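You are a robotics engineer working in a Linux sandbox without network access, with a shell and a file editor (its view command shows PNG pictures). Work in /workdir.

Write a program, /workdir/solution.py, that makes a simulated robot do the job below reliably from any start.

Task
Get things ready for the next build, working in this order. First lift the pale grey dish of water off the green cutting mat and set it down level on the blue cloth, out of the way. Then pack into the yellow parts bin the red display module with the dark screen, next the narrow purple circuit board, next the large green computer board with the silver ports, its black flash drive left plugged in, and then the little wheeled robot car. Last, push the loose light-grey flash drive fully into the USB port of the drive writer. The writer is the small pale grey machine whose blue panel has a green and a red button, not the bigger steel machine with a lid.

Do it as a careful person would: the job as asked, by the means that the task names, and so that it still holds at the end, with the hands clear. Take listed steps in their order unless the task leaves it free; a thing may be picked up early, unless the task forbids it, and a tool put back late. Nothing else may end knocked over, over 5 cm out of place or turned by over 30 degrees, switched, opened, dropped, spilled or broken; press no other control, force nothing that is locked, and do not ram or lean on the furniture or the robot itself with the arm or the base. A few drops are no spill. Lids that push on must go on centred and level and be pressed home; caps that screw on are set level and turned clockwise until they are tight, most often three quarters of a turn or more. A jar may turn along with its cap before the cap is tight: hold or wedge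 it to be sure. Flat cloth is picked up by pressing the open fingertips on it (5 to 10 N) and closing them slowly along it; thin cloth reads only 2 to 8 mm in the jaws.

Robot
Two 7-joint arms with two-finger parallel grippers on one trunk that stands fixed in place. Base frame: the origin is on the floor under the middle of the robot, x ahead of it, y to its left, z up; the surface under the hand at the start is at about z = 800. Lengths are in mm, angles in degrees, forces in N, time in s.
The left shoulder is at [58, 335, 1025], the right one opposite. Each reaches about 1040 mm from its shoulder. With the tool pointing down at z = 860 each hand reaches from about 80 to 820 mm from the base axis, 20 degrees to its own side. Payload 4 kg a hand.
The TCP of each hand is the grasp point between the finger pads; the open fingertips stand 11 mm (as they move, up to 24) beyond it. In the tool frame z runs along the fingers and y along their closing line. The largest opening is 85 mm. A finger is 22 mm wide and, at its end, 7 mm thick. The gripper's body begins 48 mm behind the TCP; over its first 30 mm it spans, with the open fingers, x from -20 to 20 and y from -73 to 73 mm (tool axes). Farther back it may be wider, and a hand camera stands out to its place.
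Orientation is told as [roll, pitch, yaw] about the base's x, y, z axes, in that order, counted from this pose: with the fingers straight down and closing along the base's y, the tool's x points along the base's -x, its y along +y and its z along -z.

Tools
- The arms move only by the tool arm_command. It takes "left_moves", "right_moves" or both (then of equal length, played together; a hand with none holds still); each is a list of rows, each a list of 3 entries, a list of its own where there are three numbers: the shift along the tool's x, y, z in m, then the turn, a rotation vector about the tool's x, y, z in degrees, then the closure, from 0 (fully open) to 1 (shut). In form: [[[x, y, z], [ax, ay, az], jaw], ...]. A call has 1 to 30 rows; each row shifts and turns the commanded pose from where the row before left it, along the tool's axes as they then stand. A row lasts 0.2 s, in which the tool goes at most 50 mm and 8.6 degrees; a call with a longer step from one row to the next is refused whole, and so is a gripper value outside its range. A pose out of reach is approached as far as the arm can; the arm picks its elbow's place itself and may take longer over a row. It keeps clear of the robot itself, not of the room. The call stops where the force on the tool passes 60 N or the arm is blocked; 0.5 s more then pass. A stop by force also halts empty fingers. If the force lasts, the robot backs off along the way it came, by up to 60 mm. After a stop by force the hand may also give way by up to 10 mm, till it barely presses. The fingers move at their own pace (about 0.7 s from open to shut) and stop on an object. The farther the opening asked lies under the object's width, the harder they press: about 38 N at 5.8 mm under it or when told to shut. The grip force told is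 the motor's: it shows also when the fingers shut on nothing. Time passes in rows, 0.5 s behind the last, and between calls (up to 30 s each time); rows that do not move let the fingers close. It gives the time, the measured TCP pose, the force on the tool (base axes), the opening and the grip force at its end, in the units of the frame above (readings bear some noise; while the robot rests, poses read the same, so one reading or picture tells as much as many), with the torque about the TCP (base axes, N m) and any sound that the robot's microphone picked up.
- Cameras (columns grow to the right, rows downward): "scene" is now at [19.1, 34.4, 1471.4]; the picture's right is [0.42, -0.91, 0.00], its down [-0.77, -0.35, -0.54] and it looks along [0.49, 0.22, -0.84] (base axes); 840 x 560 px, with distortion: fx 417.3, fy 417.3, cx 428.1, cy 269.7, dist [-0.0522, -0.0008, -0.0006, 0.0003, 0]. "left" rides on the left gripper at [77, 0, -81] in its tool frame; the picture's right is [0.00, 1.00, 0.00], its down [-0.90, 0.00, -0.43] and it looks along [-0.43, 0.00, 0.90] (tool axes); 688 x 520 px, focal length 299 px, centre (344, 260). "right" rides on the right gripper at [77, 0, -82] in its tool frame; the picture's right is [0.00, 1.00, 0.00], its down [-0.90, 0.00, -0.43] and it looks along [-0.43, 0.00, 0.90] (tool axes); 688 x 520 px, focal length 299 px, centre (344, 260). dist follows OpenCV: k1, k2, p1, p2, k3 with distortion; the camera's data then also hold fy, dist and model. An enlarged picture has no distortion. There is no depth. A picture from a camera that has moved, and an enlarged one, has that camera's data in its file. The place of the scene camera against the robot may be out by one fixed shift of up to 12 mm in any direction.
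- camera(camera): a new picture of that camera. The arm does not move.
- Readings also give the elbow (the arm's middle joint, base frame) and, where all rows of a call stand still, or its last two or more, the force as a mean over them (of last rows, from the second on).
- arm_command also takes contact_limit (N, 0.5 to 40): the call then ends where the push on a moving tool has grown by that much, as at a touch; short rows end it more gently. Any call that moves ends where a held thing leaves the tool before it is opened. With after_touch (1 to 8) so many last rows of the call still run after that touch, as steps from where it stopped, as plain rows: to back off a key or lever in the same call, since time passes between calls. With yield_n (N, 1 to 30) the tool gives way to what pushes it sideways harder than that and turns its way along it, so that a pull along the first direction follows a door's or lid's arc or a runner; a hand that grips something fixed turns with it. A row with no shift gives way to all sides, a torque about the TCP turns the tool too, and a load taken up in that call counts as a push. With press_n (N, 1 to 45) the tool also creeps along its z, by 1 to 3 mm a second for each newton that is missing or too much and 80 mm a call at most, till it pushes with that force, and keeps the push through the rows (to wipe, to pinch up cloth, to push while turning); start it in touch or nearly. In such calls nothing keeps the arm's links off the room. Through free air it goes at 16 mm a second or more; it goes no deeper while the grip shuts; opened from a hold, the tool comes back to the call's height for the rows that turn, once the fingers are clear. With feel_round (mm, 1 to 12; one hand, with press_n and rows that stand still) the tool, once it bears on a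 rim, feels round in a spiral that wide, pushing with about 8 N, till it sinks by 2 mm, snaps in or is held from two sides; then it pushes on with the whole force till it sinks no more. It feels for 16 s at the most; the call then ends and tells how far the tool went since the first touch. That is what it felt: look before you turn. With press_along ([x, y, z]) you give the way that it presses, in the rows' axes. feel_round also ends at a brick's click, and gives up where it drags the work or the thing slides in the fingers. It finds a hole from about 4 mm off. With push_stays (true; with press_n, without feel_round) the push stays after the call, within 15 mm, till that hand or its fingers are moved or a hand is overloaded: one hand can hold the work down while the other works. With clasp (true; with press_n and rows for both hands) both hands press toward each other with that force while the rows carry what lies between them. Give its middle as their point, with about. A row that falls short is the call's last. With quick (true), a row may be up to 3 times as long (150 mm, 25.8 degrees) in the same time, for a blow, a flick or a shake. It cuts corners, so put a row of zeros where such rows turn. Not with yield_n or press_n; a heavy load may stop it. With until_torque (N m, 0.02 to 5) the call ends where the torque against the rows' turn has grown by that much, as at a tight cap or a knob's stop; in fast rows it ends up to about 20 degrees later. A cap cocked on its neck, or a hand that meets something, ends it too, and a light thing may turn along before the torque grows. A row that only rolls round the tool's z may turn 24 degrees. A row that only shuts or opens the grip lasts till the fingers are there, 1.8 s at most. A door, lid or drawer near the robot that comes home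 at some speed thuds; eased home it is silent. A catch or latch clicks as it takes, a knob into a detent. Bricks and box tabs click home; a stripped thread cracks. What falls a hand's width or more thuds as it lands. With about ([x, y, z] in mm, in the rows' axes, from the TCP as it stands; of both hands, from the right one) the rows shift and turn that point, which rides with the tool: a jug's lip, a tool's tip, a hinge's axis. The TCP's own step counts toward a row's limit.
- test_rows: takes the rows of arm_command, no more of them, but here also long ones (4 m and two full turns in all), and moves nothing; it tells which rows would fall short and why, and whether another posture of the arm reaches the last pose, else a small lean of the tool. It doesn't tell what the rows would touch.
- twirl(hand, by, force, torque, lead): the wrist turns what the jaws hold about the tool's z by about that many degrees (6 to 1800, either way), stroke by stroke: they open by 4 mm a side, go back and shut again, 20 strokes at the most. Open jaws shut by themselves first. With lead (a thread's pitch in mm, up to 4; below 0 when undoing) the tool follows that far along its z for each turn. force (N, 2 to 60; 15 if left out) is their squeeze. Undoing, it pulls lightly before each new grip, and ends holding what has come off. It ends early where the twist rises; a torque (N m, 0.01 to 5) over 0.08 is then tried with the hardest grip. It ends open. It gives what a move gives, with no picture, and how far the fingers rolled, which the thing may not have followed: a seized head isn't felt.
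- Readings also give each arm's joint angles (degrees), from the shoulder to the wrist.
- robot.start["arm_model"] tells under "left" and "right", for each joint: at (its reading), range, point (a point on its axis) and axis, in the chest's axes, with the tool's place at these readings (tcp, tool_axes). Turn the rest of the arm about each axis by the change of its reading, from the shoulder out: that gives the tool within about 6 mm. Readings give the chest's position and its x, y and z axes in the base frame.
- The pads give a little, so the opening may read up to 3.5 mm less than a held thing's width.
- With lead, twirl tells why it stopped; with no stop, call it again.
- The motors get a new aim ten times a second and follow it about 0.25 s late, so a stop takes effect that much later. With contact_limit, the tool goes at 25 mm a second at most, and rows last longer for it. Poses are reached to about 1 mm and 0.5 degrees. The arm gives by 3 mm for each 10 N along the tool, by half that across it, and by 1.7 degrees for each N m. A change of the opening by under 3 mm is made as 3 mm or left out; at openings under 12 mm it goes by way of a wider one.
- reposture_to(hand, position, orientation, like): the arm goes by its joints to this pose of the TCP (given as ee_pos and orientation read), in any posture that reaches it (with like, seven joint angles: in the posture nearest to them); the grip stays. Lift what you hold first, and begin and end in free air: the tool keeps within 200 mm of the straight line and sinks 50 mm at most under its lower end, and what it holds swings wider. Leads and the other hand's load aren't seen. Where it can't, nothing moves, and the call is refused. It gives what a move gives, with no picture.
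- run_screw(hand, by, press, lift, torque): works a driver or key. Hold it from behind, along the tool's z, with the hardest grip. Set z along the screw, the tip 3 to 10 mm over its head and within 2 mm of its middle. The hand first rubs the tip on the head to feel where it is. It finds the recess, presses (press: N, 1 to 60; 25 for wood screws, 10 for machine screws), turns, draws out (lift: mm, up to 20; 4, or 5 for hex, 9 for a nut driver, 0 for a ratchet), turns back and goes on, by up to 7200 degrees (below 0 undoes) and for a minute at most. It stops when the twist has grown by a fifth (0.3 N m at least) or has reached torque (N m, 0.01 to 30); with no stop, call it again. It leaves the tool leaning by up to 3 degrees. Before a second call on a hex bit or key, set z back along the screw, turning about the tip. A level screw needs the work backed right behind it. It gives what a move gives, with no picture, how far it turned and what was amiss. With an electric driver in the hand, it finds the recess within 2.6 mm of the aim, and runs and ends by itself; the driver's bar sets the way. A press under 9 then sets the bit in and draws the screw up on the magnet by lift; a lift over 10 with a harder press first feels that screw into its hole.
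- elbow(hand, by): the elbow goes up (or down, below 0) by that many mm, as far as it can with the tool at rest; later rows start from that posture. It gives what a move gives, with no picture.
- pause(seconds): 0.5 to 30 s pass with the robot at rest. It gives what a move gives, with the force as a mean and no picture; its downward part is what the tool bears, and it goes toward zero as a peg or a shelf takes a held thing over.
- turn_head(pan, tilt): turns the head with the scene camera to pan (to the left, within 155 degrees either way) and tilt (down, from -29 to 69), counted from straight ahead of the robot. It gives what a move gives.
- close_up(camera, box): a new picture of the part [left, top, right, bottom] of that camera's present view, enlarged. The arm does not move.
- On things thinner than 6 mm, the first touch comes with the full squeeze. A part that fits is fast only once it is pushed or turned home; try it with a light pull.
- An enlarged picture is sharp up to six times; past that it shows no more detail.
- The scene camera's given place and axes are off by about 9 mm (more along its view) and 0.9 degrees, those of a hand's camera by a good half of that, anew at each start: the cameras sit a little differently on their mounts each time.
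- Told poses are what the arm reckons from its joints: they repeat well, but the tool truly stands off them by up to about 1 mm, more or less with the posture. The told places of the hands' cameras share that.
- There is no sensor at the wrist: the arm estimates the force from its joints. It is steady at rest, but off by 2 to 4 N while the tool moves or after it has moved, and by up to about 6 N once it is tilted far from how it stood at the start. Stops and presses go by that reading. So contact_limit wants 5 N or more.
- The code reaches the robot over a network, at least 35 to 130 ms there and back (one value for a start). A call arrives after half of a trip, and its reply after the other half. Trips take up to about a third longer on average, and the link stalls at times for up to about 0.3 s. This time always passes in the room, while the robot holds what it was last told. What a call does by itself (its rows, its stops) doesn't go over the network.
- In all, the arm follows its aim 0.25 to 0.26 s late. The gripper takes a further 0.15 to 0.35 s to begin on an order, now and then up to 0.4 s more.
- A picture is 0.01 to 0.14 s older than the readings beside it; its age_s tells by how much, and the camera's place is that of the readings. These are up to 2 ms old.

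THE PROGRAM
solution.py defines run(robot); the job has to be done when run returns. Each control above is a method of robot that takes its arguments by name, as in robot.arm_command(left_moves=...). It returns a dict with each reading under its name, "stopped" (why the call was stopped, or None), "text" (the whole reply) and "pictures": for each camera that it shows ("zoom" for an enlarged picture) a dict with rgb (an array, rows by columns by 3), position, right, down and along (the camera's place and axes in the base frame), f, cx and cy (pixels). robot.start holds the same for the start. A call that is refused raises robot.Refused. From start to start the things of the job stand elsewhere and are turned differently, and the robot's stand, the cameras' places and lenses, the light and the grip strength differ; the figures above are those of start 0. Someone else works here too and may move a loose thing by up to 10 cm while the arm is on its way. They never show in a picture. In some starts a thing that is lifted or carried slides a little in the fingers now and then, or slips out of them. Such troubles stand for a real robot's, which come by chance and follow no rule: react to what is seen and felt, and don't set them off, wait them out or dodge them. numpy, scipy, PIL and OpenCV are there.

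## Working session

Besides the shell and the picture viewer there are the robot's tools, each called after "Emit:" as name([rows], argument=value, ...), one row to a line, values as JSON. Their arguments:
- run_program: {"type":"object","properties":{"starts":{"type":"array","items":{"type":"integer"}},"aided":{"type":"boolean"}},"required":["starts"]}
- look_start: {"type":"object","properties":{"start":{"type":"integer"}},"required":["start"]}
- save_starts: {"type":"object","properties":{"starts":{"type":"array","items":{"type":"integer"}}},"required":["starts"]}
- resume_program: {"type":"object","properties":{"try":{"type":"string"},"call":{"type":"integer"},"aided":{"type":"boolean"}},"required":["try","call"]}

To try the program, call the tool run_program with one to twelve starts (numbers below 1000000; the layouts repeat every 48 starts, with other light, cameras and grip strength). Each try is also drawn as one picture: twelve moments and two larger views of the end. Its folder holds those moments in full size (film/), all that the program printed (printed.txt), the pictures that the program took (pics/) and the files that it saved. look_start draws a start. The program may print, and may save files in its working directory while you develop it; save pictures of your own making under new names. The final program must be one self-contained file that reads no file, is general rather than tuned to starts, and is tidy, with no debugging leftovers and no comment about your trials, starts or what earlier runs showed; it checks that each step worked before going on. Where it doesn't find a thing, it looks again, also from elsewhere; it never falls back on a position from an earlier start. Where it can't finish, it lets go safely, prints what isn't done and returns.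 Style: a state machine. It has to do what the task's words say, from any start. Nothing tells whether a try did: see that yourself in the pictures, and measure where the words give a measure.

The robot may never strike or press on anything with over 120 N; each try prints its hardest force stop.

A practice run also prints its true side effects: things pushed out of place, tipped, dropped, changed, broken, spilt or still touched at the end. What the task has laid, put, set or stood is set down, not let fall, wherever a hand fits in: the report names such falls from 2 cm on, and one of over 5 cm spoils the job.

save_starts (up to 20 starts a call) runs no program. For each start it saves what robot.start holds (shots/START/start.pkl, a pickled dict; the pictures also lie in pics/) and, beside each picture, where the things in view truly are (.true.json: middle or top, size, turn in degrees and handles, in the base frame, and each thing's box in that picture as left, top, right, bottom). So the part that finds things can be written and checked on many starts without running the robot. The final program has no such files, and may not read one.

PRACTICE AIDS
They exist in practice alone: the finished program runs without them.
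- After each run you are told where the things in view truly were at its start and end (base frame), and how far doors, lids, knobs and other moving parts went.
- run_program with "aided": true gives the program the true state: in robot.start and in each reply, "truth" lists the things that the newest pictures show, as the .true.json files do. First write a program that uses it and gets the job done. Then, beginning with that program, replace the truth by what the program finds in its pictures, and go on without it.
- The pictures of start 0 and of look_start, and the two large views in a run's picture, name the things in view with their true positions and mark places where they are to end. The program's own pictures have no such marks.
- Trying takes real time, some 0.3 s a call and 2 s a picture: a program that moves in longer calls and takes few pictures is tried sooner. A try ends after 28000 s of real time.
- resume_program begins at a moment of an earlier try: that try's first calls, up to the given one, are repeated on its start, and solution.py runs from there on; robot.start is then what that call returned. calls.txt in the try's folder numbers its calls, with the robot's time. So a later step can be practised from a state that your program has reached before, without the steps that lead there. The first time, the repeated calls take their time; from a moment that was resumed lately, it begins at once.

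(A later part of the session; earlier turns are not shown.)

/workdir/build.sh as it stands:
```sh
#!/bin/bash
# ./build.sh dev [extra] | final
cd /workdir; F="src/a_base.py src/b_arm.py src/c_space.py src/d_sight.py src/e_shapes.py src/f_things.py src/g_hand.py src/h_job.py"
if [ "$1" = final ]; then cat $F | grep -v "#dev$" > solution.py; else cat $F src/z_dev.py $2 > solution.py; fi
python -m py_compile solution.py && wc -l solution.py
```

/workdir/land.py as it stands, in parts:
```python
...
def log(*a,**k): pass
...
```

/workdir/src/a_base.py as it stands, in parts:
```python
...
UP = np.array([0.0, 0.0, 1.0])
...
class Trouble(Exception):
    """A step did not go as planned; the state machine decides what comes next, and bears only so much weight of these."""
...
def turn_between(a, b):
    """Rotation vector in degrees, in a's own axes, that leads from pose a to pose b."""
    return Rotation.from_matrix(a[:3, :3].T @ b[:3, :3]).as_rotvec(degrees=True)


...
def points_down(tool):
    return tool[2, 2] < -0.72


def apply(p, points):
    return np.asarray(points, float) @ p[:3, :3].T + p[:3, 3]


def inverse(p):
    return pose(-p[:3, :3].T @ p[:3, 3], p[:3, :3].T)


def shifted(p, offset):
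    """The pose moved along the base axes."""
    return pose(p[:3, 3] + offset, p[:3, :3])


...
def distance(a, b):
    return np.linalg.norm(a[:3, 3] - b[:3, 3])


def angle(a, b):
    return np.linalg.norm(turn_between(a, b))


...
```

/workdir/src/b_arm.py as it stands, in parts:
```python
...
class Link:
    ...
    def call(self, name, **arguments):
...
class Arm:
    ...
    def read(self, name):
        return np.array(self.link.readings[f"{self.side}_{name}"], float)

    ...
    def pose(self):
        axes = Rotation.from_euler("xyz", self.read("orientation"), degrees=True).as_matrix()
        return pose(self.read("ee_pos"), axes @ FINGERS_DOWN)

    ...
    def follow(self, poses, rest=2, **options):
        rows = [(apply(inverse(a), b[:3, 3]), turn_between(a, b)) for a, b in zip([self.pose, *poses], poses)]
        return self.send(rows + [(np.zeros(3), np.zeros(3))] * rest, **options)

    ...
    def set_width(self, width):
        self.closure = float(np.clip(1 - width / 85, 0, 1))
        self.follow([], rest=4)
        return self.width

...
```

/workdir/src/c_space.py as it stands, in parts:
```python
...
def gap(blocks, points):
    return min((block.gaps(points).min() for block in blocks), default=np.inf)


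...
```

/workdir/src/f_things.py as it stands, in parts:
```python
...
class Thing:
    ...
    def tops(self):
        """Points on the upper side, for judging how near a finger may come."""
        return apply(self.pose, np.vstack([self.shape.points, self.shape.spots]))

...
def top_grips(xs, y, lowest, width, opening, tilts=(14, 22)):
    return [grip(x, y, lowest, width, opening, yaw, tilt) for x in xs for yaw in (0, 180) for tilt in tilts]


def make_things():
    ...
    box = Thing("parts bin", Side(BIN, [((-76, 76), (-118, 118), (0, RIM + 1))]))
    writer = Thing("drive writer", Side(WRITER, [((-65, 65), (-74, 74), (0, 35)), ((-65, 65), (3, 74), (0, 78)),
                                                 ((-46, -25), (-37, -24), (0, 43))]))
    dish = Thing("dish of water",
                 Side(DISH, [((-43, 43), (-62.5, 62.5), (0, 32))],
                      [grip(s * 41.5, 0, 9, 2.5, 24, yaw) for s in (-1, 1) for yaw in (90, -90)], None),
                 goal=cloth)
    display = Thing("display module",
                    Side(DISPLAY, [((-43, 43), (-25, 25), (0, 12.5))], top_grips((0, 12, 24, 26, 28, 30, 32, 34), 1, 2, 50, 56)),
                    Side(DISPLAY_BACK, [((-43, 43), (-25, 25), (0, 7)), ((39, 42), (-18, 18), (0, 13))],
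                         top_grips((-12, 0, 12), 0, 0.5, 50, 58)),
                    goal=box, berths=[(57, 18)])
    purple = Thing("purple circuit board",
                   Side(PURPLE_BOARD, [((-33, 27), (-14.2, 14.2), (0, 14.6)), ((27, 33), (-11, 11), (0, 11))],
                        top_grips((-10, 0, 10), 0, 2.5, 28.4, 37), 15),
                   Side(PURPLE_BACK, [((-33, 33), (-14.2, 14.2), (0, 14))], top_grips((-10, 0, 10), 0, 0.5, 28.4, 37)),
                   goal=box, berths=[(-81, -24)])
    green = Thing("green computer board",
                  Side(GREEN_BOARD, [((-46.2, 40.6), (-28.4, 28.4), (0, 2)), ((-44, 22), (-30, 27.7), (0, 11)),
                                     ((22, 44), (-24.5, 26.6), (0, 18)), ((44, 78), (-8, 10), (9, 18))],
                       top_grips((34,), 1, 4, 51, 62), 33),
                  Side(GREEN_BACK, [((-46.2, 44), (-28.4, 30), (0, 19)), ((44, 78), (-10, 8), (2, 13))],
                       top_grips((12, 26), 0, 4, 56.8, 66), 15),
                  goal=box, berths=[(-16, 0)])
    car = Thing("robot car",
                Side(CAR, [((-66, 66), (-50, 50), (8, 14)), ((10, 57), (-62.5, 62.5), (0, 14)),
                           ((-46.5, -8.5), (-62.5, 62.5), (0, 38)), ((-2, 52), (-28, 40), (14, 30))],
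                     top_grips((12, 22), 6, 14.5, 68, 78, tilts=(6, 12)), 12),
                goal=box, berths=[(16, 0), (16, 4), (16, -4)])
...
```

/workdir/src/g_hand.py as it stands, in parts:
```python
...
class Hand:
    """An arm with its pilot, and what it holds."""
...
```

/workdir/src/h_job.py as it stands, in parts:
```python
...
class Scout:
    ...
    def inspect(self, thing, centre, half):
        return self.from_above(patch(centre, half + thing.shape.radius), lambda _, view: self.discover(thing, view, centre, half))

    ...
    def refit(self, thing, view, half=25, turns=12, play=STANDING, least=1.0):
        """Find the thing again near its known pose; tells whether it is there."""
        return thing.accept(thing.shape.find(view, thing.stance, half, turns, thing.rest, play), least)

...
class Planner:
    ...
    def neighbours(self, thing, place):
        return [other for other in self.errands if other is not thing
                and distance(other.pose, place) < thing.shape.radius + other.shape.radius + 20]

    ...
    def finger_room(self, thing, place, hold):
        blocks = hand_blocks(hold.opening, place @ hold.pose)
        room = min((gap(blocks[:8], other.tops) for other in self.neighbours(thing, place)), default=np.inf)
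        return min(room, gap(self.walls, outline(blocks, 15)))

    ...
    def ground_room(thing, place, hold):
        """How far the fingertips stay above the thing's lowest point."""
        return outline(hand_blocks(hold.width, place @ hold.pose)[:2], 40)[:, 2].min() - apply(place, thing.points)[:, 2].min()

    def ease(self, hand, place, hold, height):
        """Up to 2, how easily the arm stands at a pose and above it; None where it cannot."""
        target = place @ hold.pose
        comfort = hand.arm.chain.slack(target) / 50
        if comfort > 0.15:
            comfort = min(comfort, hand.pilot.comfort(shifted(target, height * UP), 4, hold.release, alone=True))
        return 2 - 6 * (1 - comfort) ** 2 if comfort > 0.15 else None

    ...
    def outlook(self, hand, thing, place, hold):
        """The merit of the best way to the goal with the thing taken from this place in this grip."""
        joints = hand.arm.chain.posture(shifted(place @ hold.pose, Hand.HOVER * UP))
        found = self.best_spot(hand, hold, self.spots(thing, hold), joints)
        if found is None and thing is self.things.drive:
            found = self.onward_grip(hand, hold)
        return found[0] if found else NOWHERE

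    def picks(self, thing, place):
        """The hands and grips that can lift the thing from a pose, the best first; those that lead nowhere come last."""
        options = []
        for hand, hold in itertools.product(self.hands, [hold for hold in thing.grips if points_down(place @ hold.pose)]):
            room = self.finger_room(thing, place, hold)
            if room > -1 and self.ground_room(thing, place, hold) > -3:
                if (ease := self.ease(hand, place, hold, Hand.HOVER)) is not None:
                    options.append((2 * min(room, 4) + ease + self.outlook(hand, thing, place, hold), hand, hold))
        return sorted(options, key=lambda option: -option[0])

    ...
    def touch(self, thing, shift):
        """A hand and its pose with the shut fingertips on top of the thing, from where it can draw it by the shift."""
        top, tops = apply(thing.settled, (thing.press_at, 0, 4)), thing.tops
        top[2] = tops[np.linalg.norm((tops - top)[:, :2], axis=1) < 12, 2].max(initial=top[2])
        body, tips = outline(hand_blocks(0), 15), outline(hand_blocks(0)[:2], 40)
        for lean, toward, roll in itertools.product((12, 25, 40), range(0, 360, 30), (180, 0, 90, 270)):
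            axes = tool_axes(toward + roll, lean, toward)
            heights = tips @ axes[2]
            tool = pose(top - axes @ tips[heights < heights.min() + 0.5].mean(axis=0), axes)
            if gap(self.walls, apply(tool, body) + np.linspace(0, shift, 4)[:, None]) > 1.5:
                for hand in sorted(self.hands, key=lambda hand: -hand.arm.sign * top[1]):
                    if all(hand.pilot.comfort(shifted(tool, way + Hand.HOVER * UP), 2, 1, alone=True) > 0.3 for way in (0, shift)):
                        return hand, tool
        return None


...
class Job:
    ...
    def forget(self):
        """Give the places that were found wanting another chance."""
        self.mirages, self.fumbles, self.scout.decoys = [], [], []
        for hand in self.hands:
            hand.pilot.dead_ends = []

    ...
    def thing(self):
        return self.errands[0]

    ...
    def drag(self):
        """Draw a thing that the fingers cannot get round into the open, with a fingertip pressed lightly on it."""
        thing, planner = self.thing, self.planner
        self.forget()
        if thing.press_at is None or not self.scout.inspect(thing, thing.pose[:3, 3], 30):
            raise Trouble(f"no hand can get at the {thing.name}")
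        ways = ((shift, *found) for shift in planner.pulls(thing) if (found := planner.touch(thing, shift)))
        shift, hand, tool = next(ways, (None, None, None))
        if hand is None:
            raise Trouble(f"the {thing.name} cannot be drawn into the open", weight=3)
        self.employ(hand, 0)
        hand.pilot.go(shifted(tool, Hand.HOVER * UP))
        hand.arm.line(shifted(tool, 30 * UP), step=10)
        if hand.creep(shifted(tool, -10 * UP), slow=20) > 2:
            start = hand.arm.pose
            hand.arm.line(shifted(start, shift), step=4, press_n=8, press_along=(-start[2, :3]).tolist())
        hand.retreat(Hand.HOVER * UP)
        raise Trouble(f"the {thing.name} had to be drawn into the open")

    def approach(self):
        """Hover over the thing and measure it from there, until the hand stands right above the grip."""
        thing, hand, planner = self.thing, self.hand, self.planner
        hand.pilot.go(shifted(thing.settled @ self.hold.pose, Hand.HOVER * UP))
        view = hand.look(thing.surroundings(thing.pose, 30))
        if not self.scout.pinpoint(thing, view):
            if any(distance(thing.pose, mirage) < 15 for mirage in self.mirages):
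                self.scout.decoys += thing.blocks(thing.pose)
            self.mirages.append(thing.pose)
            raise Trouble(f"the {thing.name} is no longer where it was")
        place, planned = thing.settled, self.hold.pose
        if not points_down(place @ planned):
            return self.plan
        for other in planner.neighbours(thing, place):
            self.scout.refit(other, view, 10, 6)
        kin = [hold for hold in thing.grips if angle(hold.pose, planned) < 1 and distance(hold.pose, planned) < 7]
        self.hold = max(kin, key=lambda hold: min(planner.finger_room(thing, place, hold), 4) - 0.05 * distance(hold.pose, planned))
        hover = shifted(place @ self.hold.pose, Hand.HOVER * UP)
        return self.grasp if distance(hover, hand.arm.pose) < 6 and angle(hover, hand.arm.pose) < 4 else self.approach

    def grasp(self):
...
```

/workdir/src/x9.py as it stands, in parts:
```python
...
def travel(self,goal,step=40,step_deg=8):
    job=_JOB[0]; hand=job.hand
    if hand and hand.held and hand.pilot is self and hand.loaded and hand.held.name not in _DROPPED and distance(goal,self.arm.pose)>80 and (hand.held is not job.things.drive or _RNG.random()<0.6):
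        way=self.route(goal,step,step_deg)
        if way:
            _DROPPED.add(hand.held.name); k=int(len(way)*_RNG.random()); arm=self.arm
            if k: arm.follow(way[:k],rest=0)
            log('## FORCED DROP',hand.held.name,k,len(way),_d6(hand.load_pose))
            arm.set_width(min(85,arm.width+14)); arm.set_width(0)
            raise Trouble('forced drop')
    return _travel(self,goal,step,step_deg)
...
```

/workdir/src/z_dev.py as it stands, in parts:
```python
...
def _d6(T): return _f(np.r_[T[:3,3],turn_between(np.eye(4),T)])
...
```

```bash
cd /workdir; python - <<'EOF'
import re
def sub(p,a,b):
    s=open(p).read(); assert s.count(a)==1,(p,a,s.count(a)); open(p,'w').write(s.replace(a,b))
H='src/h_job.py'
sub(H,'''            room = self.finger_room(thing, place, hold)
            if room > -1 and self.ground_room(thing, place, hold) > -3:
                if (ease := self.ease(hand, place, hold, Hand.HOVER)) is not None:
                    options.append((2 * min(room, 4) + ease + self.outlook(hand, thing, place, hold), hand, hold))
''','''            room, ground = self.finger_room(thing, place, hold), self.ground_room(thing, place, hold)
            if room > -1 and ground > -3 and (ease := self.ease(hand, place, hold, Hand.HOVER)) is not None:
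                merit = 2 * min(room, 4) + ease - 4 * (ground < 1.2) + self.outlook(hand, thing, place, hold)
                options.append((merit, hand, hold))
''')
sub(H,'''        top, tops = apply(thing.settled, (thing.press_at, 0, 4)), thing.tops
        top[2] = tops[np.linalg.norm((tops - top)[:, :2], axis=1) < 12, 2].max(initial=top[2])
''','''        walls, tops = self.walls, thing.tops
        top = max((apply(thing.settled, (thing.press_at + x, y, 4)) for x in (0, -4, 4) for y in (0, -5, 5)),
                  key=lambda point: min(gap(walls, point), 16))
        top[2] = tops[np.linalg.norm((tops - top)[:, :2], axis=1) < 12, 2].max(initial=top[2])
''')
sub(H,'''itertools.product((12, 25, 40), range''','''itertools.product((12, 25, 40, 52), range''')
sub(H,'''            if gap(self.walls, apply(tool, body) + np.linspace(0, shift, 4)[:, None]) > 1.5:''','''            if gap(walls, apply(tool, body) + np.linspace(0, shift, 4)[:, None]) > (1.5 if lean < 40 else -2):''')
sub(H,'''        thing, planner = self.thing, self.planner
        self.forget()
        if thing.press_at is None or not self.scout.inspect(thing, thing.pose[:3, 3], 30):
            raise Trouble(f"no hand can get at the {thing.name}")
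''','''        thing, planner, fumbled = self.thing, self.planner, len(self.fumbles) > 2
        self.forget()
        if thing.press_at is None or not self.scout.inspect(thing, thing.pose[:3, 3], 30):
            raise Trouble(f"no hand can get at the {thing.name}")
        if not fumbled and planner.picks(thing, thing.settled):
            return self.plan
''')
sub(H,'''        place, planned = thing.settled, self.hold.pose
        if not points_down(place @ planned):
            return self.plan
        for other in planner.neighbours(thing, place):
            self.scout.refit(other, view, 10, 6)
        kin = [hold for hold in thing.grips if angle(hold.pose, planned) < 1 and distance(hold.pose, planned) < 7]
        self.hold = max(kin, key=lambda hold: min(planner.finger_room(thing, place, hold), 4) - 0.05 * distance(hold.pose, planned))
        hover = shifted(place @ self.hold.pose, Hand.HOVER * UP)
''','''        place, planned = thing.settled, self.hold.pose
        for other in planner.neighbours(thing, place):
            self.scout.refit(other, view, 10, 6)
        kin = [hold for hold in thing.grips if angle(hold.pose, planned) < 1 and distance(hold.pose, planned) < 7
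               and points_down(place @ hold.pose) and planner.finger_room(thing, place, hold) > -1]
        if not kin:
            return self.plan
        self.hold = max(kin, key=lambda hold: min(planner.finger_room(thing, place, hold), 4) - 0.05 * distance(hold.pose, planned))
        hover = shifted(place @ self.hold.pose, Hand.HOVER * UP)
''')
T='src/f_things.py'
sub(T,"top_grips((0, 12, 24, 26, 28, 30, 32, 34), 1, 2, 50, 56)","top_grips((0, 12, -12, 24, 26, 28, 30, 32, 34), 1, 2, 50, 56)")
sub(T,"top_grips((34,), 1, 4, 51, 62), 33)","top_grips((34,), 1, 4, 51, 62) + top_grips((-13,), -1, 0.5, 57.6, 66), 33)")
X='src/x9.py'
sub(X,'''            if k: arm.follow(way[:k],rest=0)
            log('## FORCED DROP',hand.held.name,k,len(way),_d6(hand.load_pose))
            arm.set_width(min(85,arm.width+14)); arm.set_width(0)
''','''            k=min(k,len(way)-1); k0=max(0,k-8)
            if k0: arm.follow(way[:k0],rest=0)
            poses=way[k0:k+3]; loose=float(np.clip(1-(arm.width+5)/85,0,1))
            rows=[[[float(v)/1000 for v in apply(inverse(a),b[:3,3])],[float(v) for v in turn_between(a,b)],1.0 if k0+i<k-3 else loose] for i,(a,b) in enumerate(zip([arm.pose,*poses],poses))]
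            rows+=[[[0,0,0],[0,0,0],loose]]*4
            arm.link.call('arm_command',**{arm.side+'_moves':rows})
            log('## FORCED DROP',hand.held.name,k,len(way),_d6(hand.load_pose))
            arm.set_width(min(85,arm.width+10)); arm.set_width(0)
''')
EOF
(timeout 550 python land.py 20 drive > /tmp/l1.txt 2>&1 & timeout 550 python land.py 20 display purple green car > /tmp/l2.txt 2>&1; wait); cat /tmp/l1.txt /tmp/l2.txt; cp plan48.txt /tmp/plan48_old.txt; head -3 plan48.txt; sed -n 30,40p plan48.py
```

```text
drive {'pick': 12, 'drag': 8} max 14s
display {'pick': 13, 'drag': 6, 'relay': 1} max 2s
purple {'drag': 4, 'pick': 15, 'relay': 1} max 2s
green {'pick': 14, 'relay': 5, 'drag': 1} max 1s
car {'drag': 1, 'pick': 17, 'relay': 2} max 2s
 0 | l-42  0 17.0 | l 32 22 11.4 | l 10 22 17.0 | l 34 14 17.0 | l 12  8 16.5 | r 13 -10 15.5 >l x-15 l65 w17 seat 7.0 room 11.9 7s
<string>:152: UserWarning: Optimal rotation is not uniquely or poorly defined for the given sets of vectors.
 1 | l-42  0 17.0 | l 32 22 11.4 | l 10 22 17.0 | l 34 14 17.0 | l 12  8 16.5 | r 13 -10 15.5 >l x-15 l65 w 7 seat 7.0 room 8.9 6s
        j.errands.pop(0)
    print(out,'%.0fs'%(time.time()-t),flush=True)
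```

```bash
cd /workdir; (timeout 560 python plan48.py $(seq 0 2 47) > /tmp/p0.txt 2>&1 & timeout 560 python plan48.py $(seq 1 2 47) > /tmp/p1.txt 2>&1; wait); cat /tmp/p0.txt /tmp/p1.txt | sort -n | cut -d'|' -f1,3,4,5,6 | awk '{printf "%s ;", $0} NR%2==0{print ""}'; ./build.sh dev src/x9.py
```

```text
 0 | l 32 22 11.4 | l 10 22 16.2 | l 34 14 16.9 | l 22 12 14.1  ; 1 | l 32 22 11.4 | l 10 22 17.0 | l 34 14 16.8 | l 12 12 14.1  ;
 2 | l 32 22 11.1 | l-10 22 16.6 | l 34 14 17.0 | l 12  6 14.2  ; 3 | l 32 22 11.2 | r-10 22 17.0 | l 34 14 17.0 | l 22  6 14.0  ;
 4 | l 32 22 11.3 | l 10 22 16.9 | l 34 14 17.0 | l 12  6 14.2  ; 5 | l 32 22 10.8 | r-10 22 16.9 | l 34 14 16.9 | l 22  6 14.2  ;
 6 | l 32 22 11.4 | r 10 22 16.6 | l 34 14 16.8 | l 12 12 13.6  ; 7 | l 32 22 10.9 | l 10 22 16.4 | l 34 14 17.0 | l 22  6 14.2  ;
 8 | l 32 22 11.3 | r-10 22 16.7 | l 34 14 17.0 | l 12 12 13.7  ; 9 | l 32 22 10.6 | l-10 22 16.9 | r 34 14 16.9 | l 12 12 14.2  ;
10 | l 32 22  7.0 | r-10 22 16.8 | l 34 14 14.8 | l 22  6 13.8  ;11 | l 32 22 10.9 | r-10 22 16.9 | l 34 14 17.0 | l 12 12 14.0  ;
12 | l 32 22 11.4 | l 10 22 16.9 | l 34 14 17.0 | l 12 12 14.0  ;13 | l 32 22 11.4 | l 10 22 16.9 | r 34 14 16.9 | l 12 12 14.3  ;
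14 | l 32 22 11.3 | l 10 22 16.7 | l 34 14 17.0 | l 12 12 14.1  ;15 | l 32 22 11.4 | l 10 22 17.0 | l 34 14 17.0 | l 12 12 13.7  ;
16 | l 32 22 11.3 | l-10 22 16.8 | r 34 14 16.9 | l 12  6 14.3  ;17 | r 30 14 10.7 | l-10 22 17.0 | l 34 14 15.2 | l 22  6 14.3  ;
18 | l 32 22 11.0 | l 10 22 16.4 | l 34 14 17.0 | l 12  6 14.0  ;19 | l 32 22 11.4 | l 10 22 16.8 | l 34 14 17.0 | l 22  6 14.2  ;
20 | l 32 22 11.4 | l-10 22 15.6 | l 34 14 16.9 | l 22  6 13.9  ;21 | l 30 14 11.7 | r-10 22 16.9 | l 34 14 16.9 | l 12  6 14.2  ;
22 | l 32 22 11.4 | l 10 22 16.7 | l 34 14 17.0 | l 22  6 14.2  ;23 | l 32 22 11.2 | l-10 22 16.7 | l 34 14 17.0 | l 22  6 14.2  ;
24 | r 30 14 10.6 | l-10 22 17.0 | l 34 14 15.2 | l 22  6 14.3  ;25 | l 32 22 11.4 | l 10 22 16.2 | l 34 14 16.9 | l 22  6 14.3  ;
26 | r 30 14 10.6 | l-10 22 17.0 | l 34 14 16.1 | l 22  6 14.3  ;27 | r 30 14 10.6 | l-10 22 17.0 | l 34 14 15.2 | l 22  6 14.3  ;
28 | l 30 14 11.8 | l 10 22 16.7 | l 34 14 17.0 | l 22  6 14.2  ;29 | l 32 22 10.2 | r-10 22 16.8 | l 34 14 16.0 | l 12  6 10.8  ;
30 | l 32 22 11.4 | l 10 22 16.1 | l 34 14 16.8 | l 12 12 14.2  ;31 | l 32 22 11.3 | l 10 22 16.7 | l 34 14 17.0 | l 22  6 14.2  ;
32 | l 32 22 11.4 | l 10 22 16.9 | l 34 14 17.0 | l 12 12 13.6  ;33 | l 30 14 11.4 | r-10 22 16.9 | l 34 14 16.9 | l 22  6 14.3  ;
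34 | l 32 22  9.0 | r-10 22 16.8 | l 34 14 15.9 | l 12 12 13.2  ;35 | l 32 22 11.4 | r-10 22 16.6 | r 34 14 16.9 | l 12 12 14.2  ;
36 | l 32 22 10.3 | l 10 22 17.0 | r 34 14 16.9 | l 12 12 14.2  ;37 | l 32 22 11.4 | l 10 22 16.8 | l 34 14 17.0 | l 22  6 14.3  ;
38 | l 32 22 11.1 | r-10 22 17.0 | l 34 14 17.0 | l 22  6 14.1  ;39 | l 30 14 11.5 | r-10 22 16.9 | l 34 14 17.0 | l 22  6 14.2  ;
40 | l 32 22 10.1 | l 10 22 16.9 | l 34 14 16.9 | l 22  6 14.3  ;41 | l 30 14 11.8 | l 10 22 17.0 | l 34 14 16.8 | l 12 12 14.3  ;
42 | l 32 22 11.4 | l 10 22 16.1 | l 34 14 16.9 | l 22  6 11.6  ;43 | l 32 22 11.4 | l 10 22 17.0 | l 34 14 16.8 | l 12 12 14.3  ;
44 | l 32 22 11.1 | r-10 22 16.9 | l 34 14 17.0 | l 12 12 13.1  ;45 | l 30 14 10.6 | l-10 22 16.9 | r 34 14 17.0 | l 12 12 14.2  ;
46 | l 32 22 11.4 | l 10 22 17.0 | l 34 14 17.0 | l 22  6 14.3  ;47 | l 32 22 11.2 | l 10 22 16.3 | r 34 14 16.9 | l 22 12 14.2  ;
2244 solution.py
```

```bash
cd /workdir; (ONLY=1 ./mr > /tmp/only.txt 2>&1 &) ; sleep 100; cat /tmp/only.txt
```

```text
0 ho 0 1s dish l n25 top 832 gaps 28 46 yaw 0;1 ho 0 1s dish l n25 top 832 gaps 28 46 yaw 0;2 ho 0 1s dish l n25 top 832 gaps 28 46 yaw 0;3 ho 0 1s dish l n25 top 832 gaps 28 28 yaw 0;4 ho 0 1s dish l n25 top 832 gaps 28 56 yaw 0;5 ho 0 2s dish r n25 top 832 gaps 28 31 yaw 0;6 ho 0 2s dish l n25 top 832 gaps 28 46 yaw 0;7 ho 0 1s dish l n24 top 832 gaps 23 37 yaw 0;8 ho 0 1s dish l n25 top 832 gaps 28 58 yaw 0;9 ho 0 1s dish l n25 top 832 gaps 28 46 yaw 0;10 ho 0 2s dish l n25 top 832 gaps 28 46 yaw 0;11 ho 0 1s dish l n25 top 832 gaps 28 46 yaw 0;12 ho 0 1s dish l n24 top 832 gaps 29 31 yaw 0;13 ho 0 1s dish l n25 top 832 gaps 28 46 yaw 0;14 ho 0 2s dish l n25 top 832 gaps 28 45 yaw 0;15 ho 0 2s dish l n25 top 832 gaps 28 46 yaw 0;16 ho 0 1s dish l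 n24 top 832 gaps 31 37 yaw 0;17 ho 0 1s dish l n25 top 832 gaps 28 45 yaw 0;18 ho 0 1s dish l n25 top 832 gaps 28 35 yaw 0;19 ho 0 1s dish l n25 top 832 gaps 28 46 yaw 0;20 ho 0 1s dish l n25 top 832 gaps 28 34 yaw 0;21 ho 0 1s dish l n25 top 832 gaps 28 46 yaw 0;22 ho 0 1s dish l n25 top 832 gaps 28 46 yaw 0;23 ho 0 1s dish r n25 top 832 gaps 28 46 yaw 0;24 ho 0 1s dish l n25 top 832 gaps 28 45 yaw 0;25 ho 0 1s dish l n26 top 832 gaps 18 48 yaw 0;26 ho 0 1s dish l n25 top 832 gaps 28 45 yaw 0;27 ho 0 1s dish l n25 top 832 gaps 28 45 yaw 0;28 ho 0 1s dish l n25 top 832 gaps 28 46 yaw 0;29 ho 0 1s dish l n25 top 832 gaps 28 51 yaw 0;30 ho 0 1s dish l n25 top 832 gaps 28 46 yaw 0;31 ho 0 1s dish r n25 top 832 gaps 30 30 yaw 0;32 ho 0 2s dish l n25 top 832 gaps 28 46 yaw 0;33 ho 0 1s dish l n25 top 832 gaps 28 46 yaw 0;34 ho 0 1s dish l n23 top 832 gaps 24 56 yaw 0;35 ho 0 1s dish l n25 top 832 gaps 28 46 yaw 0;36 ho 0 2s dish l n25 top 832 gaps 28 41 yaw 0;37 ho 0 1s dish l n23 top 832 gaps 30 58 yaw 0;38 ho 0 1s dish l n25 top 832 gaps 28 46 yaw 0;39 ho 0 2s dish l n25 top 832 gaps 28 46 yaw 0;40 ho 0 2s dish r n25 top 832 gaps 28 46 yaw 0;41 ho 0 1s dish l n25 top 832 gaps 28 46 yaw 0;42 ho 0 2s dish l n25 top 832 gaps 28 66 yaw 0;43 ho 0 1s dish l n25 top 832 gaps 28 45 yaw 0;44 ho 0 2s dish l n25 top 832 gaps 28 46 yaw 0;45 ho 0 1s dish l n25 top 832 gaps 28 46 yaw 0;46 ho 0 1s dish l n25 top 832 gaps 28 30 yaw 0;47 ho 0 2s dish l n30 top 832 gaps 10 26 yaw 0
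```

Emit:
run_program(starts=[5,6,9,11,18,19,34,35,47,57,62,95], aided=true)

```text
start 5: the program ran to its end; ended at 2114 s after 653 calls; force stops 0; side effects: board bin was pushed out of place; picture: runs/023_start5/film.png
truly, at the start (base frame, mm): water dish middle [470.0, 145.0, 819.0], turned 0.0 degrees; screen cloth middle [277.0, 298.0, 801.0], its own corners [[161.0, 407.0, 801.0], [167.0, 189.0, 802.0], [387.0, 194.0, 801.0], [381.0, 411.0, 801.0]], 100% lying open; display module middle [586.0, -7.0, 809.0], turned -78.0 degrees; board bin top [290.0, -199.0, 804.0], turned -6.0 degrees; microcontroller board middle [539.0, -2.0, 814.0], turned -79.0 degrees; single-board computer middle [518.0, -64.0, 816.0], turned 62.0 degrees; robot car middle [601.0, 154.0, 818.0], turned -82.0 degrees; flash drive writer middle [855.0, 13.0, 839.0], turned -99.0 degrees; left robot wheel middle [540.0, 174.0, 822.0], turned to -0.0 degrees (shut 0.0, open 360.0); servo motor middle [445.0, 285.0, 813.0], turned -55.0 degrees; relay middle [515.0, 285.0, 809.0], turned -80.0 degrees; robot power switch middle [590.0, 205.0, 828.0], slid to 0.0 (shut 0.0, open 8.0); vice screw middle [470.0, 351.0, 822.0], turned to 0.0 degrees (shut 0.0, open 1800.0); motor driver module middle [609.0, 118.0, 832.0], turned -82.0 degrees; parts bin middle [290.0, -199.0, 862.0], turned -6.0 degrees; vice jaw middle [470.0, 393.0, 826.0], slid to 0.0 (shut 0.0, open 30.0)
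truly, at the end (base frame, mm): water dish middle [470.0, 147.0, 819.0], turned 0.0 degrees; screen cloth middle [277.0, 298.0, 801.0], its own corners [[161.0, 407.0, 801.0], [167.0, 189.0, 802.0], [387.0, 194.0, 801.0], [381.0, 411.0, 801.0]], 100% lying open; display module middle [498.0, 40.0, 808.0], turned 7.0 degrees; board bin top [251.0, -94.0, 804.0], turned 4.0 degrees; microcontroller board middle [229.0, -180.0, 811.0], turned 4.0 degrees; single-board computer middle [235.0, -116.0, 813.0], turned 93.0 degrees; robot car middle [246.0, -78.0, 831.0], turned -177.0 degrees; flash drive writer middle [855.0, 13.0, 839.0], turned -99.0 degrees; flash drive middle [830.0, 53.0, 854.0], turned -99.0 degrees; write button middle [824.0, 10.0, 832.0], slid to -0.0 (shut 0.0, open 3.0); erase button middle [820.0, -22.0, 832.0], slid to -0.0 (shut 0.0, open 3.0); task lamp button middle [877.0, 130.0, 825.0], slid to -0.0 (shut 0.0, open 3.0); sound module middle [674.0, -55.0, 812.0], turned -34.0 degrees; jumper wire middle [654.0, -54.0, 812.0]; cutting mat middle [574.0, 0.0, 801.0], turned -90.0 degrees; small steel bracket middle [651.0, -102.0, 803.0], turned -79.0 degrees
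truly, parts that move: left robot wheel turns from 0 (shut) to 360 (open) degrees: -0 at the start, -0.1 to 6 on the way, 4.4 at the end; robot power switch slides from 0 (shut) to 8 (open) mm: 0 at the start, 0 to 0 on the way, 0 at the end; vice screw turns from 0 (shut) to 1800 (open) degrees: 0 at the start, 0 to 0 on the way, 0 at the end; vice jaw slides from 0 (shut) to 30 (open) mm: 0 at the start, 0 to 0 on the way, 0 at the end; multimeter dial turns from 0 (shut) to 120 (open) degrees: 0 at the start, 0 to 0 on the way, 0 at the end; task lamp arm turns from 0 (shut) to 50 (open) degrees: 0 at the start, 0 to 0 on the way, 0 at the end; wake key slides from 0 (shut) to 0 (open) mm: -0 at the start, -0 to -0 on the way, -0 at the end; test motor disc turns from 0 (shut) to 360 (open) degrees: -0 at the start, -0 to -0 on the way, -0 at the end
deliver: forced drop
seek: the display module is not to be seen
seek: the display module is not to be seen
seek: the display module is not to be seen
not done: the display module is not at the parts bin
not done: the purple circuit board is not at the parts bin
not done: the green computer board is not at the parts bin
not done: the robot car is not at the parts bin
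not done: the flash drive is not at the drive writer
deliver: forced drop
grasp: the fingers did not get round the green computer board
deliver: forced drop
deliver: forced drop
hand_over: forced drop
t 2113.8 left []

start 6: the program ran to its end; ended at 2280 s after 748 calls; force stops 0; side effects: none; picture: runs/023_start6/film.png
truly, at the start (base frame, mm): water dish middle [520.0, 145.0, 819.0], turned 0.0 degrees; screen cloth middle [327.0, 298.0, 801.0], its own corners [[211.0, 407.0, 801.0], [217.0, 189.0, 802.0], [437.0, 194.0, 801.0], [431.0, 411.0, 801.0]], 100% lying open; display module middle [636.0, -7.0, 809.0], turned -78.0 degrees; board bin top [320.0, -277.0, 804.0], turned -143.0 degrees; microcontroller board middle [589.0, -2.0, 814.0], turned -79.0 degrees; single-board computer middle [568.0, -64.0, 816.0], turned 62.0 degrees; robot car middle [660.0, 125.0, 818.0], turned -93.0 degrees; flash drive writer middle [853.0, -94.0, 839.0], turned -8.0 degrees; servo motor middle [495.0, 285.0, 813.0], turned -55.0 degrees; vice screw middle [520.0, 351.0, 822.0], turned to 0.0 degrees (shut 0.0, open 1800.0); relay middle [565.0, 285.0, 809.0], turned -80.0 degrees; vice jaw middle [520.0, 393.0, 826.0], slid to 0.0 (shut 0.0, open 30.0); parts bin middle [320.0, -277.0, 862.0], turned -143.0 degrees; left robot wheel middle [603.0, 156.0, 822.0], turned to -0.0 degrees (shut 0.0, open 360.0); multimeter dial middle [527.0, -300.0, 839.0], turned to 0.0 degrees (shut 0.0, open 120.0); board vice middle [520.0, 420.0, 820.0], turned -90.0 degrees
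truly, at the end (base frame, mm): water dish middle [520.0, 145.0, 819.0], turned 0.0 degrees; screen cloth middle [327.0, 298.0, 801.0], its own corners [[211.0, 407.0, 801.0], [217.0, 189.0, 802.0], [437.0, 194.0, 801.0], [431.0, 411.0, 801.0]], 100% lying open; display module middle [348.0, -328.0, 807.0], turned -145.0 degrees; board bin top [320.0, -277.0, 804.0], turned -143.0 degrees; microcontroller board middle [449.0, -41.0, 806.0], turned 49.0 degrees; single-board computer middle [323.0, -255.0, 813.0], turned -53.0 degrees; robot car middle [331.0, -292.0, 832.0], turned -144.0 degrees; flash drive writer middle [853.0, -94.0, 839.0], turned -8.0 degrees; flash drive middle [813.0, -119.0, 854.0], turned -7.0 degrees; small steel bracket middle [701.0, -102.0, 803.0], turned -80.0 degrees; sound module middle [724.0, -55.0, 812.0], turned -34.0 degrees; jumper wire middle [705.0, -54.0, 812.0]; write button middle [857.0, -125.0, 832.0], slid to -0.0 (shut 0.0, open 3.0); charger module middle [619.0, -159.0, 808.0], turned -108.0 degrees; ultrasonic distance sensor middle [594.0, -114.0, 818.0], turned -81.0 degrees; small lithium cell middle [586.0, -173.0, 805.0], turned -87.0 degrees
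truly, parts that move: vice screw turns from 0 (shut) to 1800 (open) degrees: 0 at the start, 0 to 0 on the way, 0 at the end; vice jaw slides from 0 (shut) to 30 (open) mm: 0 at the start, 0 to 0 on the way, 0 at the end; left robot wheel turns from 0 (shut) to 360 (open) degrees: -0 at the start, -6.2 to 4.1 on the way, -4.1 at the end; multimeter dial turns from 0 (shut) to 120 (open) degrees: 0 at the start, 0 to 0 on the way, 0 at the end; task lamp arm turns from 0 (shut) to 50 (open) degrees: 0 at the start, 0 to 0 on the way, 0 at the end; robot power switch slides from 0 (shut) to 8 (open) mm: 0 at the start, 0 to 0 on the way, 0 at the end; wake key slides from 0 (shut) to 0 (open) mm: -0 at the start, -0 to -0 on the way, -0 at the end; right robot wheel turns from 0 (shut) to 360 (open) degrees: -0 at the start, -11.4 to -0 on the way, -11.4 at the end
deliver: forced drop
grasp: the fingers did not get round the purple circuit board
deliver: arm_command was refused: row 1 steps farther than a row can; nothing moved
drag: no hand can get at the purple circuit board
approach: the purple circuit board is no longer where it was
drag: no hand can get at the purple circuit board
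approach: the purple circuit board is no longer where it was
grasp: the fingers did not get round the purple circuit board
approach: the purple circuit board is no longer where it was
drag: the purple circuit board had to be drawn into the open
grasp: the fingers did not get round the purple circuit board
drag: the purple circuit board had to be drawn into the open
not done: the purple circuit board is not at the parts bin
not done: the green computer board is not at the parts bin
not done: the robot car is not at the parts bin
not done: the flash drive is not at the drive writer
grasp: the fingers did not get round the green computer board
grasp: the fingers did not get round the green computer board
grasp: the fingers did not get round the green computer board
drag: the green computer board had to be drawn into the open
deliver: forced drop
deliver: forced drop
aim: forced drop
grasp: the fingers did not get round the flash drive
grasp: the fingers did not get round the flash drive
grasp: the fingers did not get round the flash drive
drag: the flash drive had to be drawn into the open
t 2280.2 left []

start 9: the program ran to its end; ended at 2487 s after 824 calls; force stops 0; side effects: controller board was dropped, not set down; microcontroller board was let fall 13 cm into its place; picture: runs/023_start9/film.png
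truly, at the start (base frame, mm): water dish middle [520.0, 245.0, 819.0], turned 0.0 degrees; screen cloth middle [327.0, 398.0, 801.0], its own corners [[211.0, 507.0, 801.0], [217.0, 289.0, 802.0], [437.0, 294.0, 801.0], [431.0, 511.0, 801.0]], 100% lying open; display module middle [636.0, 93.0, 809.0], turned -78.0 degrees; board bin top [273.0, -119.0, 804.0], turned 168.0 degrees; microcontroller board middle [589.0, 98.0, 814.0], turned -79.0 degrees; single-board computer middle [568.0, 36.0, 816.0], turned 62.0 degrees; robot car middle [660.0, 225.0, 818.0], turned -93.0 degrees; flash drive writer middle [891.0, 0.0, 839.0], turned -90.0 degrees; multimeter dial middle [527.0, -200.0, 839.0], turned to 0.0 degrees (shut 0.0, open 120.0); probe lead middle [472.0, -195.0, 815.0]; multimeter middle [539.0, -200.0, 820.0], turned -90.0 degrees; parts bin middle [273.0, -119.0, 862.0], turned 168.0 degrees; ultrasonic distance sensor middle [598.0, -31.0, 818.0], turned -79.0 degrees; small lithium cell middle [585.0, -72.0, 805.0], turned -86.0 degrees; charger module middle [619.0, -59.0, 808.0], turned -108.0 degrees; flash drive middle [617.0, 11.0, 822.0], turned 62.0 degrees
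truly, at the end (base frame, mm): water dish middle [520.0, 245.0, 819.0], turned 0.0 degrees; screen cloth middle [327.0, 398.0, 801.0], its own corners [[211.0, 507.0, 801.0], [217.0, 289.0, 802.0], [437.0, 294.0, 801.0], [431.0, 511.0, 801.0]], 100% lying open; display module middle [277.0, -177.0, 807.0], turned 167.0 degrees; board bin top [273.0, -119.0, 804.0], turned 168.0 degrees; microcontroller board middle [442.0, 64.0, 806.0], turned -133.0 degrees; single-board computer middle [262.0, -100.0, 813.0], turned 78.0 degrees; robot car middle [265.0, -136.0, 831.0], turned 168.0 degrees; flash drive writer middle [890.0, 0.0, 839.0], turned -90.0 degrees; vice jaw middle [520.0, 493.0, 826.0], slid to 0.0 (shut 0.0, open 30.0); board brush middle [520.0, -565.0, 817.0], turned -10.0 degrees; board vice middle [520.0, 520.0, 820.0], turned -90.0 degrees; vice screw middle [520.0, 451.0, 822.0], turned to 0.0 degrees (shut 0.0, open 1800.0); sponge middle [515.0, -645.0, 816.0]; lithium cell middle [530.0, -498.0, 812.0], turned -90.0 degrees; lithium cell middle [530.0, -464.0, 812.0], turned -90.0 degrees; servo motor middle [495.0, 385.0, 813.0], turned -55.0 degrees
truly, parts that move: multimeter dial turns from 0 (shut) to 120 (open) degrees: 0 at the start, 0 to 0 on the way, 0 at the end; vice jaw slides from 0 (shut) to 30 (open) mm: 0 at the start, 0 to 0 on the way, 0 at the end; vice screw turns from 0 (shut) to 1800 (open) degrees: 0 at the start, 0 to 0 on the way, 0 at the end; left robot wheel turns from 0 (shut) to 360 (open) degrees: -0 at the start, -0 to 4.3 on the way, 3.9 at the end; task lamp arm turns from 0 (shut) to 50 (open) degrees: 0 at the start, 0 to 0 on the way, 0 at the end; robot power switch slides from 0 (shut) to 8 (open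) mm: 0 at the start, 0 to 0 on the way, 0 at the end; right robot wheel turns from 0 (shut) to 360 (open) degrees: -0 at the start, -0.1 to 12.9 on the way, 10.9 at the end; wake key slides from 0 (shut) to 0 (open) mm: -0 at the start, -0 to -0 on the way, -0 at the end
deliver: forced drop
deliver: forced drop
approach: the left arm finds no clear way
approach: the left arm finds no clear way
approach: the left arm finds no clear way
approach: the left arm finds no clear way
approach: the left arm finds no clear way
approach: the left arm finds no clear way
approach: the left arm finds no clear way
approach: the left arm finds no clear way
approach: the left arm finds no clear way
approach: the purple circuit board is no longer where it was
not done: the purple circuit board is not at the parts bin
not done: the green computer board is not at the parts bin
not done: the robot car is not at the parts bin
not done: the flash drive is not at the drive writer
deliver: forced drop
grasp: the fingers did not get round the green computer board
grasp: the fingers did not get round the green computer board
grasp: the fingers did not get round the green computer board
drag: the green computer board had to be drawn into the open
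deliver: forced drop
deliver: the left arm was stopped on its way: stopped in row 4 (left hand): the arm was blocked (forearm on something outside); the commanded pose is now the measured one
deliver: the left arm was stopped on its way: stopped in row 4 (left hand): the arm was blocked (forearm on something outside); the commanded pose is now the measured one
deliver: the left arm was stopped on its way: stopped in row 4 (left hand): the arm was blocked (forearm on something outside); the commanded pose is now the measured one
recover: the left arm finds no clear way
hand_over: forced drop
aim: the left arm cannot change its posture
insert: the flash drive did not snap into the port
align: the port cannot be reached with the drive as it is held
relay: there is no place to lay down the flash drive
relay: there is no place to lay down the flash drive
relay: there is no place to lay down the flash drive
relay: there is no place to lay down the flash drive
relay: there is no place to lay down the flash drive
relay: there is no place to lay down the flash drive
relay: there is no place to lay down the flash drive
not done: the flash drive is not at the drive writer
t 2487.3 left ['flash drive']

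start 11: the program ran to its end; ended at 1023 s after 381 calls; force stops 0; side effects: none; picture: runs/023_start11/film.png
truly, at the start (base frame, mm): water dish middle [570.0, 195.0, 819.0], turned 0.0 degrees; screen cloth middle [377.0, 348.0, 801.0], its own corners [[261.0, 457.0, 801.0], [267.0, 239.0, 802.0], [487.0, 244.0, 801.0], [481.0, 461.0, 801.0]], 100% lying open; display module middle [686.0, 43.0, 809.0], turned -78.0 degrees; board bin top [365.0, -200.0, 804.0], turned -14.0 degrees; microcontroller board middle [639.0, 48.0, 814.0], turned -79.0 degrees; single-board computer middle [618.0, -14.0, 816.0], turned 62.0 degrees; robot car middle [710.0, 175.0, 818.0], turned -93.0 degrees; flash drive writer middle [941.0, -50.0, 839.0], turned -90.0 degrees; parts bin middle [365.0, -200.0, 862.0], turned -14.0 degrees; servo motor middle [545.0, 335.0, 813.0], turned -55.0 degrees; vice screw middle [570.0, 401.0, 822.0], turned to 0.0 degrees (shut 0.0, open 1800.0); left robot wheel middle [653.0, 206.0, 822.0], turned to -0.0 degrees (shut 0.0, open 360.0); relay middle [615.0, 335.0, 809.0], turned -80.0 degrees; vice jaw middle [570.0, 443.0, 826.0], slid to 0.0 (shut 0.0, open 30.0); touch sensor middle [607.0, 42.0, 808.0], turned -79.0 degrees; probe lead middle [522.0, -245.0, 815.0]
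truly, at the end (base frame, mm): water dish middle [565.0, 197.0, 819.0], turned -1.0 degrees; screen cloth middle [377.0, 348.0, 801.0], its own corners [[261.0, 457.0, 801.0], [267.0, 239.0, 802.0], [487.0, 244.0, 801.0], [481.0, 461.0, 801.0]], 100% lying open; display module middle [384.0, -151.0, 806.0], turned -12.0 degrees; board bin top [365.0, -200.0, 804.0], turned -14.0 degrees; microcontroller board middle [319.0, -271.0, 811.0], turned -14.0 degrees; single-board computer middle [385.0, -135.0, 819.0], turned 100.0 degrees; robot car middle [372.0, -192.0, 831.0], turned -10.0 degrees; flash drive writer middle [939.0, -53.0, 839.0], turned -88.0 degrees; flash drive middle [906.0, -18.0, 854.0], turned -86.0 degrees; sound module middle [774.0, -5.0, 812.0], turned -34.0 degrees; write button middle [909.0, -62.0, 832.0], slid to -0.0 (shut 0.0, open 3.0); jumper wire middle [754.0, -4.0, 812.0]; erase button middle [911.0, -94.0, 832.0], slid to -0.0 (shut 0.0, open 3.0); small steel bracket middle [751.0, -52.0, 803.0], turned -79.0 degrees; power supply switch middle [859.0, -198.0, 846.0], turned to -24.0 degrees (shut -24.0, open 24.0); cutting mat middle [674.0, 50.0, 801.0], turned -90.0 degrees
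truly, parts that move: vice screw turns from 0 (shut) to 1800 (open) degrees: 0 at the start, 0 to 0 on the way, 0 at the end; left robot wheel turns from 0 (shut) to 360 (open) degrees: -0 at the start, -8.1 to 2 on the way, -4.1 at the end; vice jaw slides from 0 (shut) to 30 (open) mm: 0 at the start, 0 to 0 on the way, 0 at the end; multimeter dial turns from 0 (shut) to 120 (open) degrees: 0 at the start, 0 to 0 on the way, 0 at the end; task lamp arm turns from 0 (shut) to 50 (open) degrees: 0 at the start, 0 to 0 on the way, 0 at the end; robot power switch slides from 0 (shut) to 8 (open) mm: 0 at the start, 0 to 0 on the way, 0 at the end; wake key slides from 0 (shut) to 0 (open) mm: -0 at the start, -0 to -0 on the way, -0 at the end; right robot wheel turns from 0 (shut) to 360 (open) degrees: -0 at the start, -4.9 to -0 on the way, -1.1 at the end
deliver: forced drop
drag: the display module had to be drawn into the open
deliver: forced drop
deliver: forced drop
deliver: forced drop
aim: forced drop
t 1023.3 left []

start 18: the program ran to its end; ended at 2423 s after 694 calls; force stops 0; side effects: display module was dropped, not set down; controller board was dropped, not set down; display module was let fall 14 cm into its place; microcontroller board was let fall 14 cm into its place; picture: runs/023_start18/film.png
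truly, at the start (base frame, mm): water dish middle [570.0, 195.0, 819.0], turned 0.0 degrees; screen cloth middle [377.0, 348.0, 801.0], its own corners [[261.0, 457.0, 801.0], [267.0, 239.0, 802.0], [487.0, 244.0, 801.0], [481.0, 461.0, 801.0]], 100% lying open; display module middle [686.0, 43.0, 809.0], turned -78.0 degrees; board bin top [350.0, -251.0, 804.0], turned 162.0 degrees; microcontroller board middle [639.0, 48.0, 814.0], turned -79.0 degrees; single-board computer middle [618.0, -14.0, 816.0], turned 62.0 degrees; robot car middle [706.0, 204.0, 818.0], turned -80.0 degrees; flash drive writer middle [924.0, -46.0, 839.0], turned -179.0 degrees; servo motor middle [545.0, 335.0, 813.0], turned -55.0 degrees; parts bin middle [350.0, -251.0, 862.0], turned 162.0 degrees; left robot wheel middle [645.0, 222.0, 822.0], turned to -0.0 degrees (shut 0.0, open 360.0); touch sensor middle [607.0, 42.0, 808.0], turned -79.0 degrees; relay middle [615.0, 335.0, 809.0], turned -80.0 degrees; vice screw middle [570.0, 401.0, 822.0], turned to 0.0 degrees (shut 0.0, open 1800.0); robot power switch middle [694.0, 255.0, 828.0], slid to 0.0 (shut 0.0, open 8.0); motor driver module middle [715.0, 168.0, 832.0], turned -80.0 degrees
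truly, at the end (base frame, mm): water dish middle [570.0, 195.0, 819.0], turned 0.0 degrees; screen cloth middle [377.0, 348.0, 801.0], its own corners [[261.0, 457.0, 801.0], [267.0, 239.0, 802.0], [487.0, 244.0, 801.0], [481.0, 461.0, 801.0]], 100% lying open; display module middle [339.0, -209.0, 807.0], turned 155.0 degrees; board bin top [350.0, -251.0, 804.0], turned 162.0 degrees; microcontroller board middle [470.0, -197.0, 806.0], turned 72.0 degrees; single-board computer middle [348.0, -230.0, 821.0], turned 70.0 degrees; robot car middle [348.0, -266.0, 832.0], turned -22.0 degrees; flash drive writer middle [924.0, -46.0, 839.0], turned -179.0 degrees; flash drive middle [380.0, -364.0, 828.0], turned -107.0 degrees; left robot wheel middle [300.0, -308.0, 824.0], turned to -4.2 degrees (shut 0.0, open 360.0); motor driver module middle [382.0, -280.0, 846.0], turned -22.0 degrees; robot power switch middle [297.0, -252.0, 842.0], slid to 0.0 (shut 0.0, open 8.0); parts bin middle [350.0, -251.0, 862.0], turned 162.0 degrees; board brush middle [570.0, -615.0, 817.0], turned -10.0 degrees; vice jaw middle [570.0, 443.0, 826.0], slid to 0.0 (shut 0.0, open 30.0); meter probe middle [522.0, -388.0, 805.0], turned -90.0 degrees
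truly, parts that move: left robot wheel turns from 0 (shut) to 360 (open) degrees: -0 at the start, -4.2 to 4.8 on the way, -4.2 at the end; vice screw turns from 0 (shut) to 1800 (open) degrees: 0 at the start, 0 to 0 on the way, 0 at the end; robot power switch slides from 0 (shut) to 8 (open) mm: 0 at the start, 0 to 0 on the way, 0 at the end; multimeter dial turns from 0 (shut) to 120 (open) degrees: 0 at the start, 0 to 4.3 on the way, 2.7 at the end; vice jaw slides from 0 (shut) to 30 (open) mm: 0 at the start, 0 to 0 on the way, 0 at the end; task lamp arm turns from 0 (shut) to 50 (open) degrees: 0 at the start, 0 to 0 on the way, 0 at the end; wake key slides from 0 (shut) to 0 (open) mm: -0 at the start, -0 to -0 on the way, -0 at the end; test motor disc turns from 0 (shut) to 360 (open) degrees: -0 at the start, -0 to -0 on the way, -0 at the end
deliver: forced drop
deliver: forced drop
grasp: the fingers did not get round the purple circuit board
deliver: forced drop
deliver: arm_command was refused: row 1 steps farther than a row can; nothing moved
hand_over: forced drop
seek: the flash drive is not to be seen
seek: the flash drive is not to be seen
seek: the flash drive is not to be seen
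not done: the flash drive is not at the drive writer
t 2423.2 left ['flash drive']

start 19: the program ran to its end; ended at 1743 s after 547 calls; force stops 0; side effects: controller board was dropped, not set down; microcontroller board was let fall 14 cm into its place; picture: runs/023_start19/film.png
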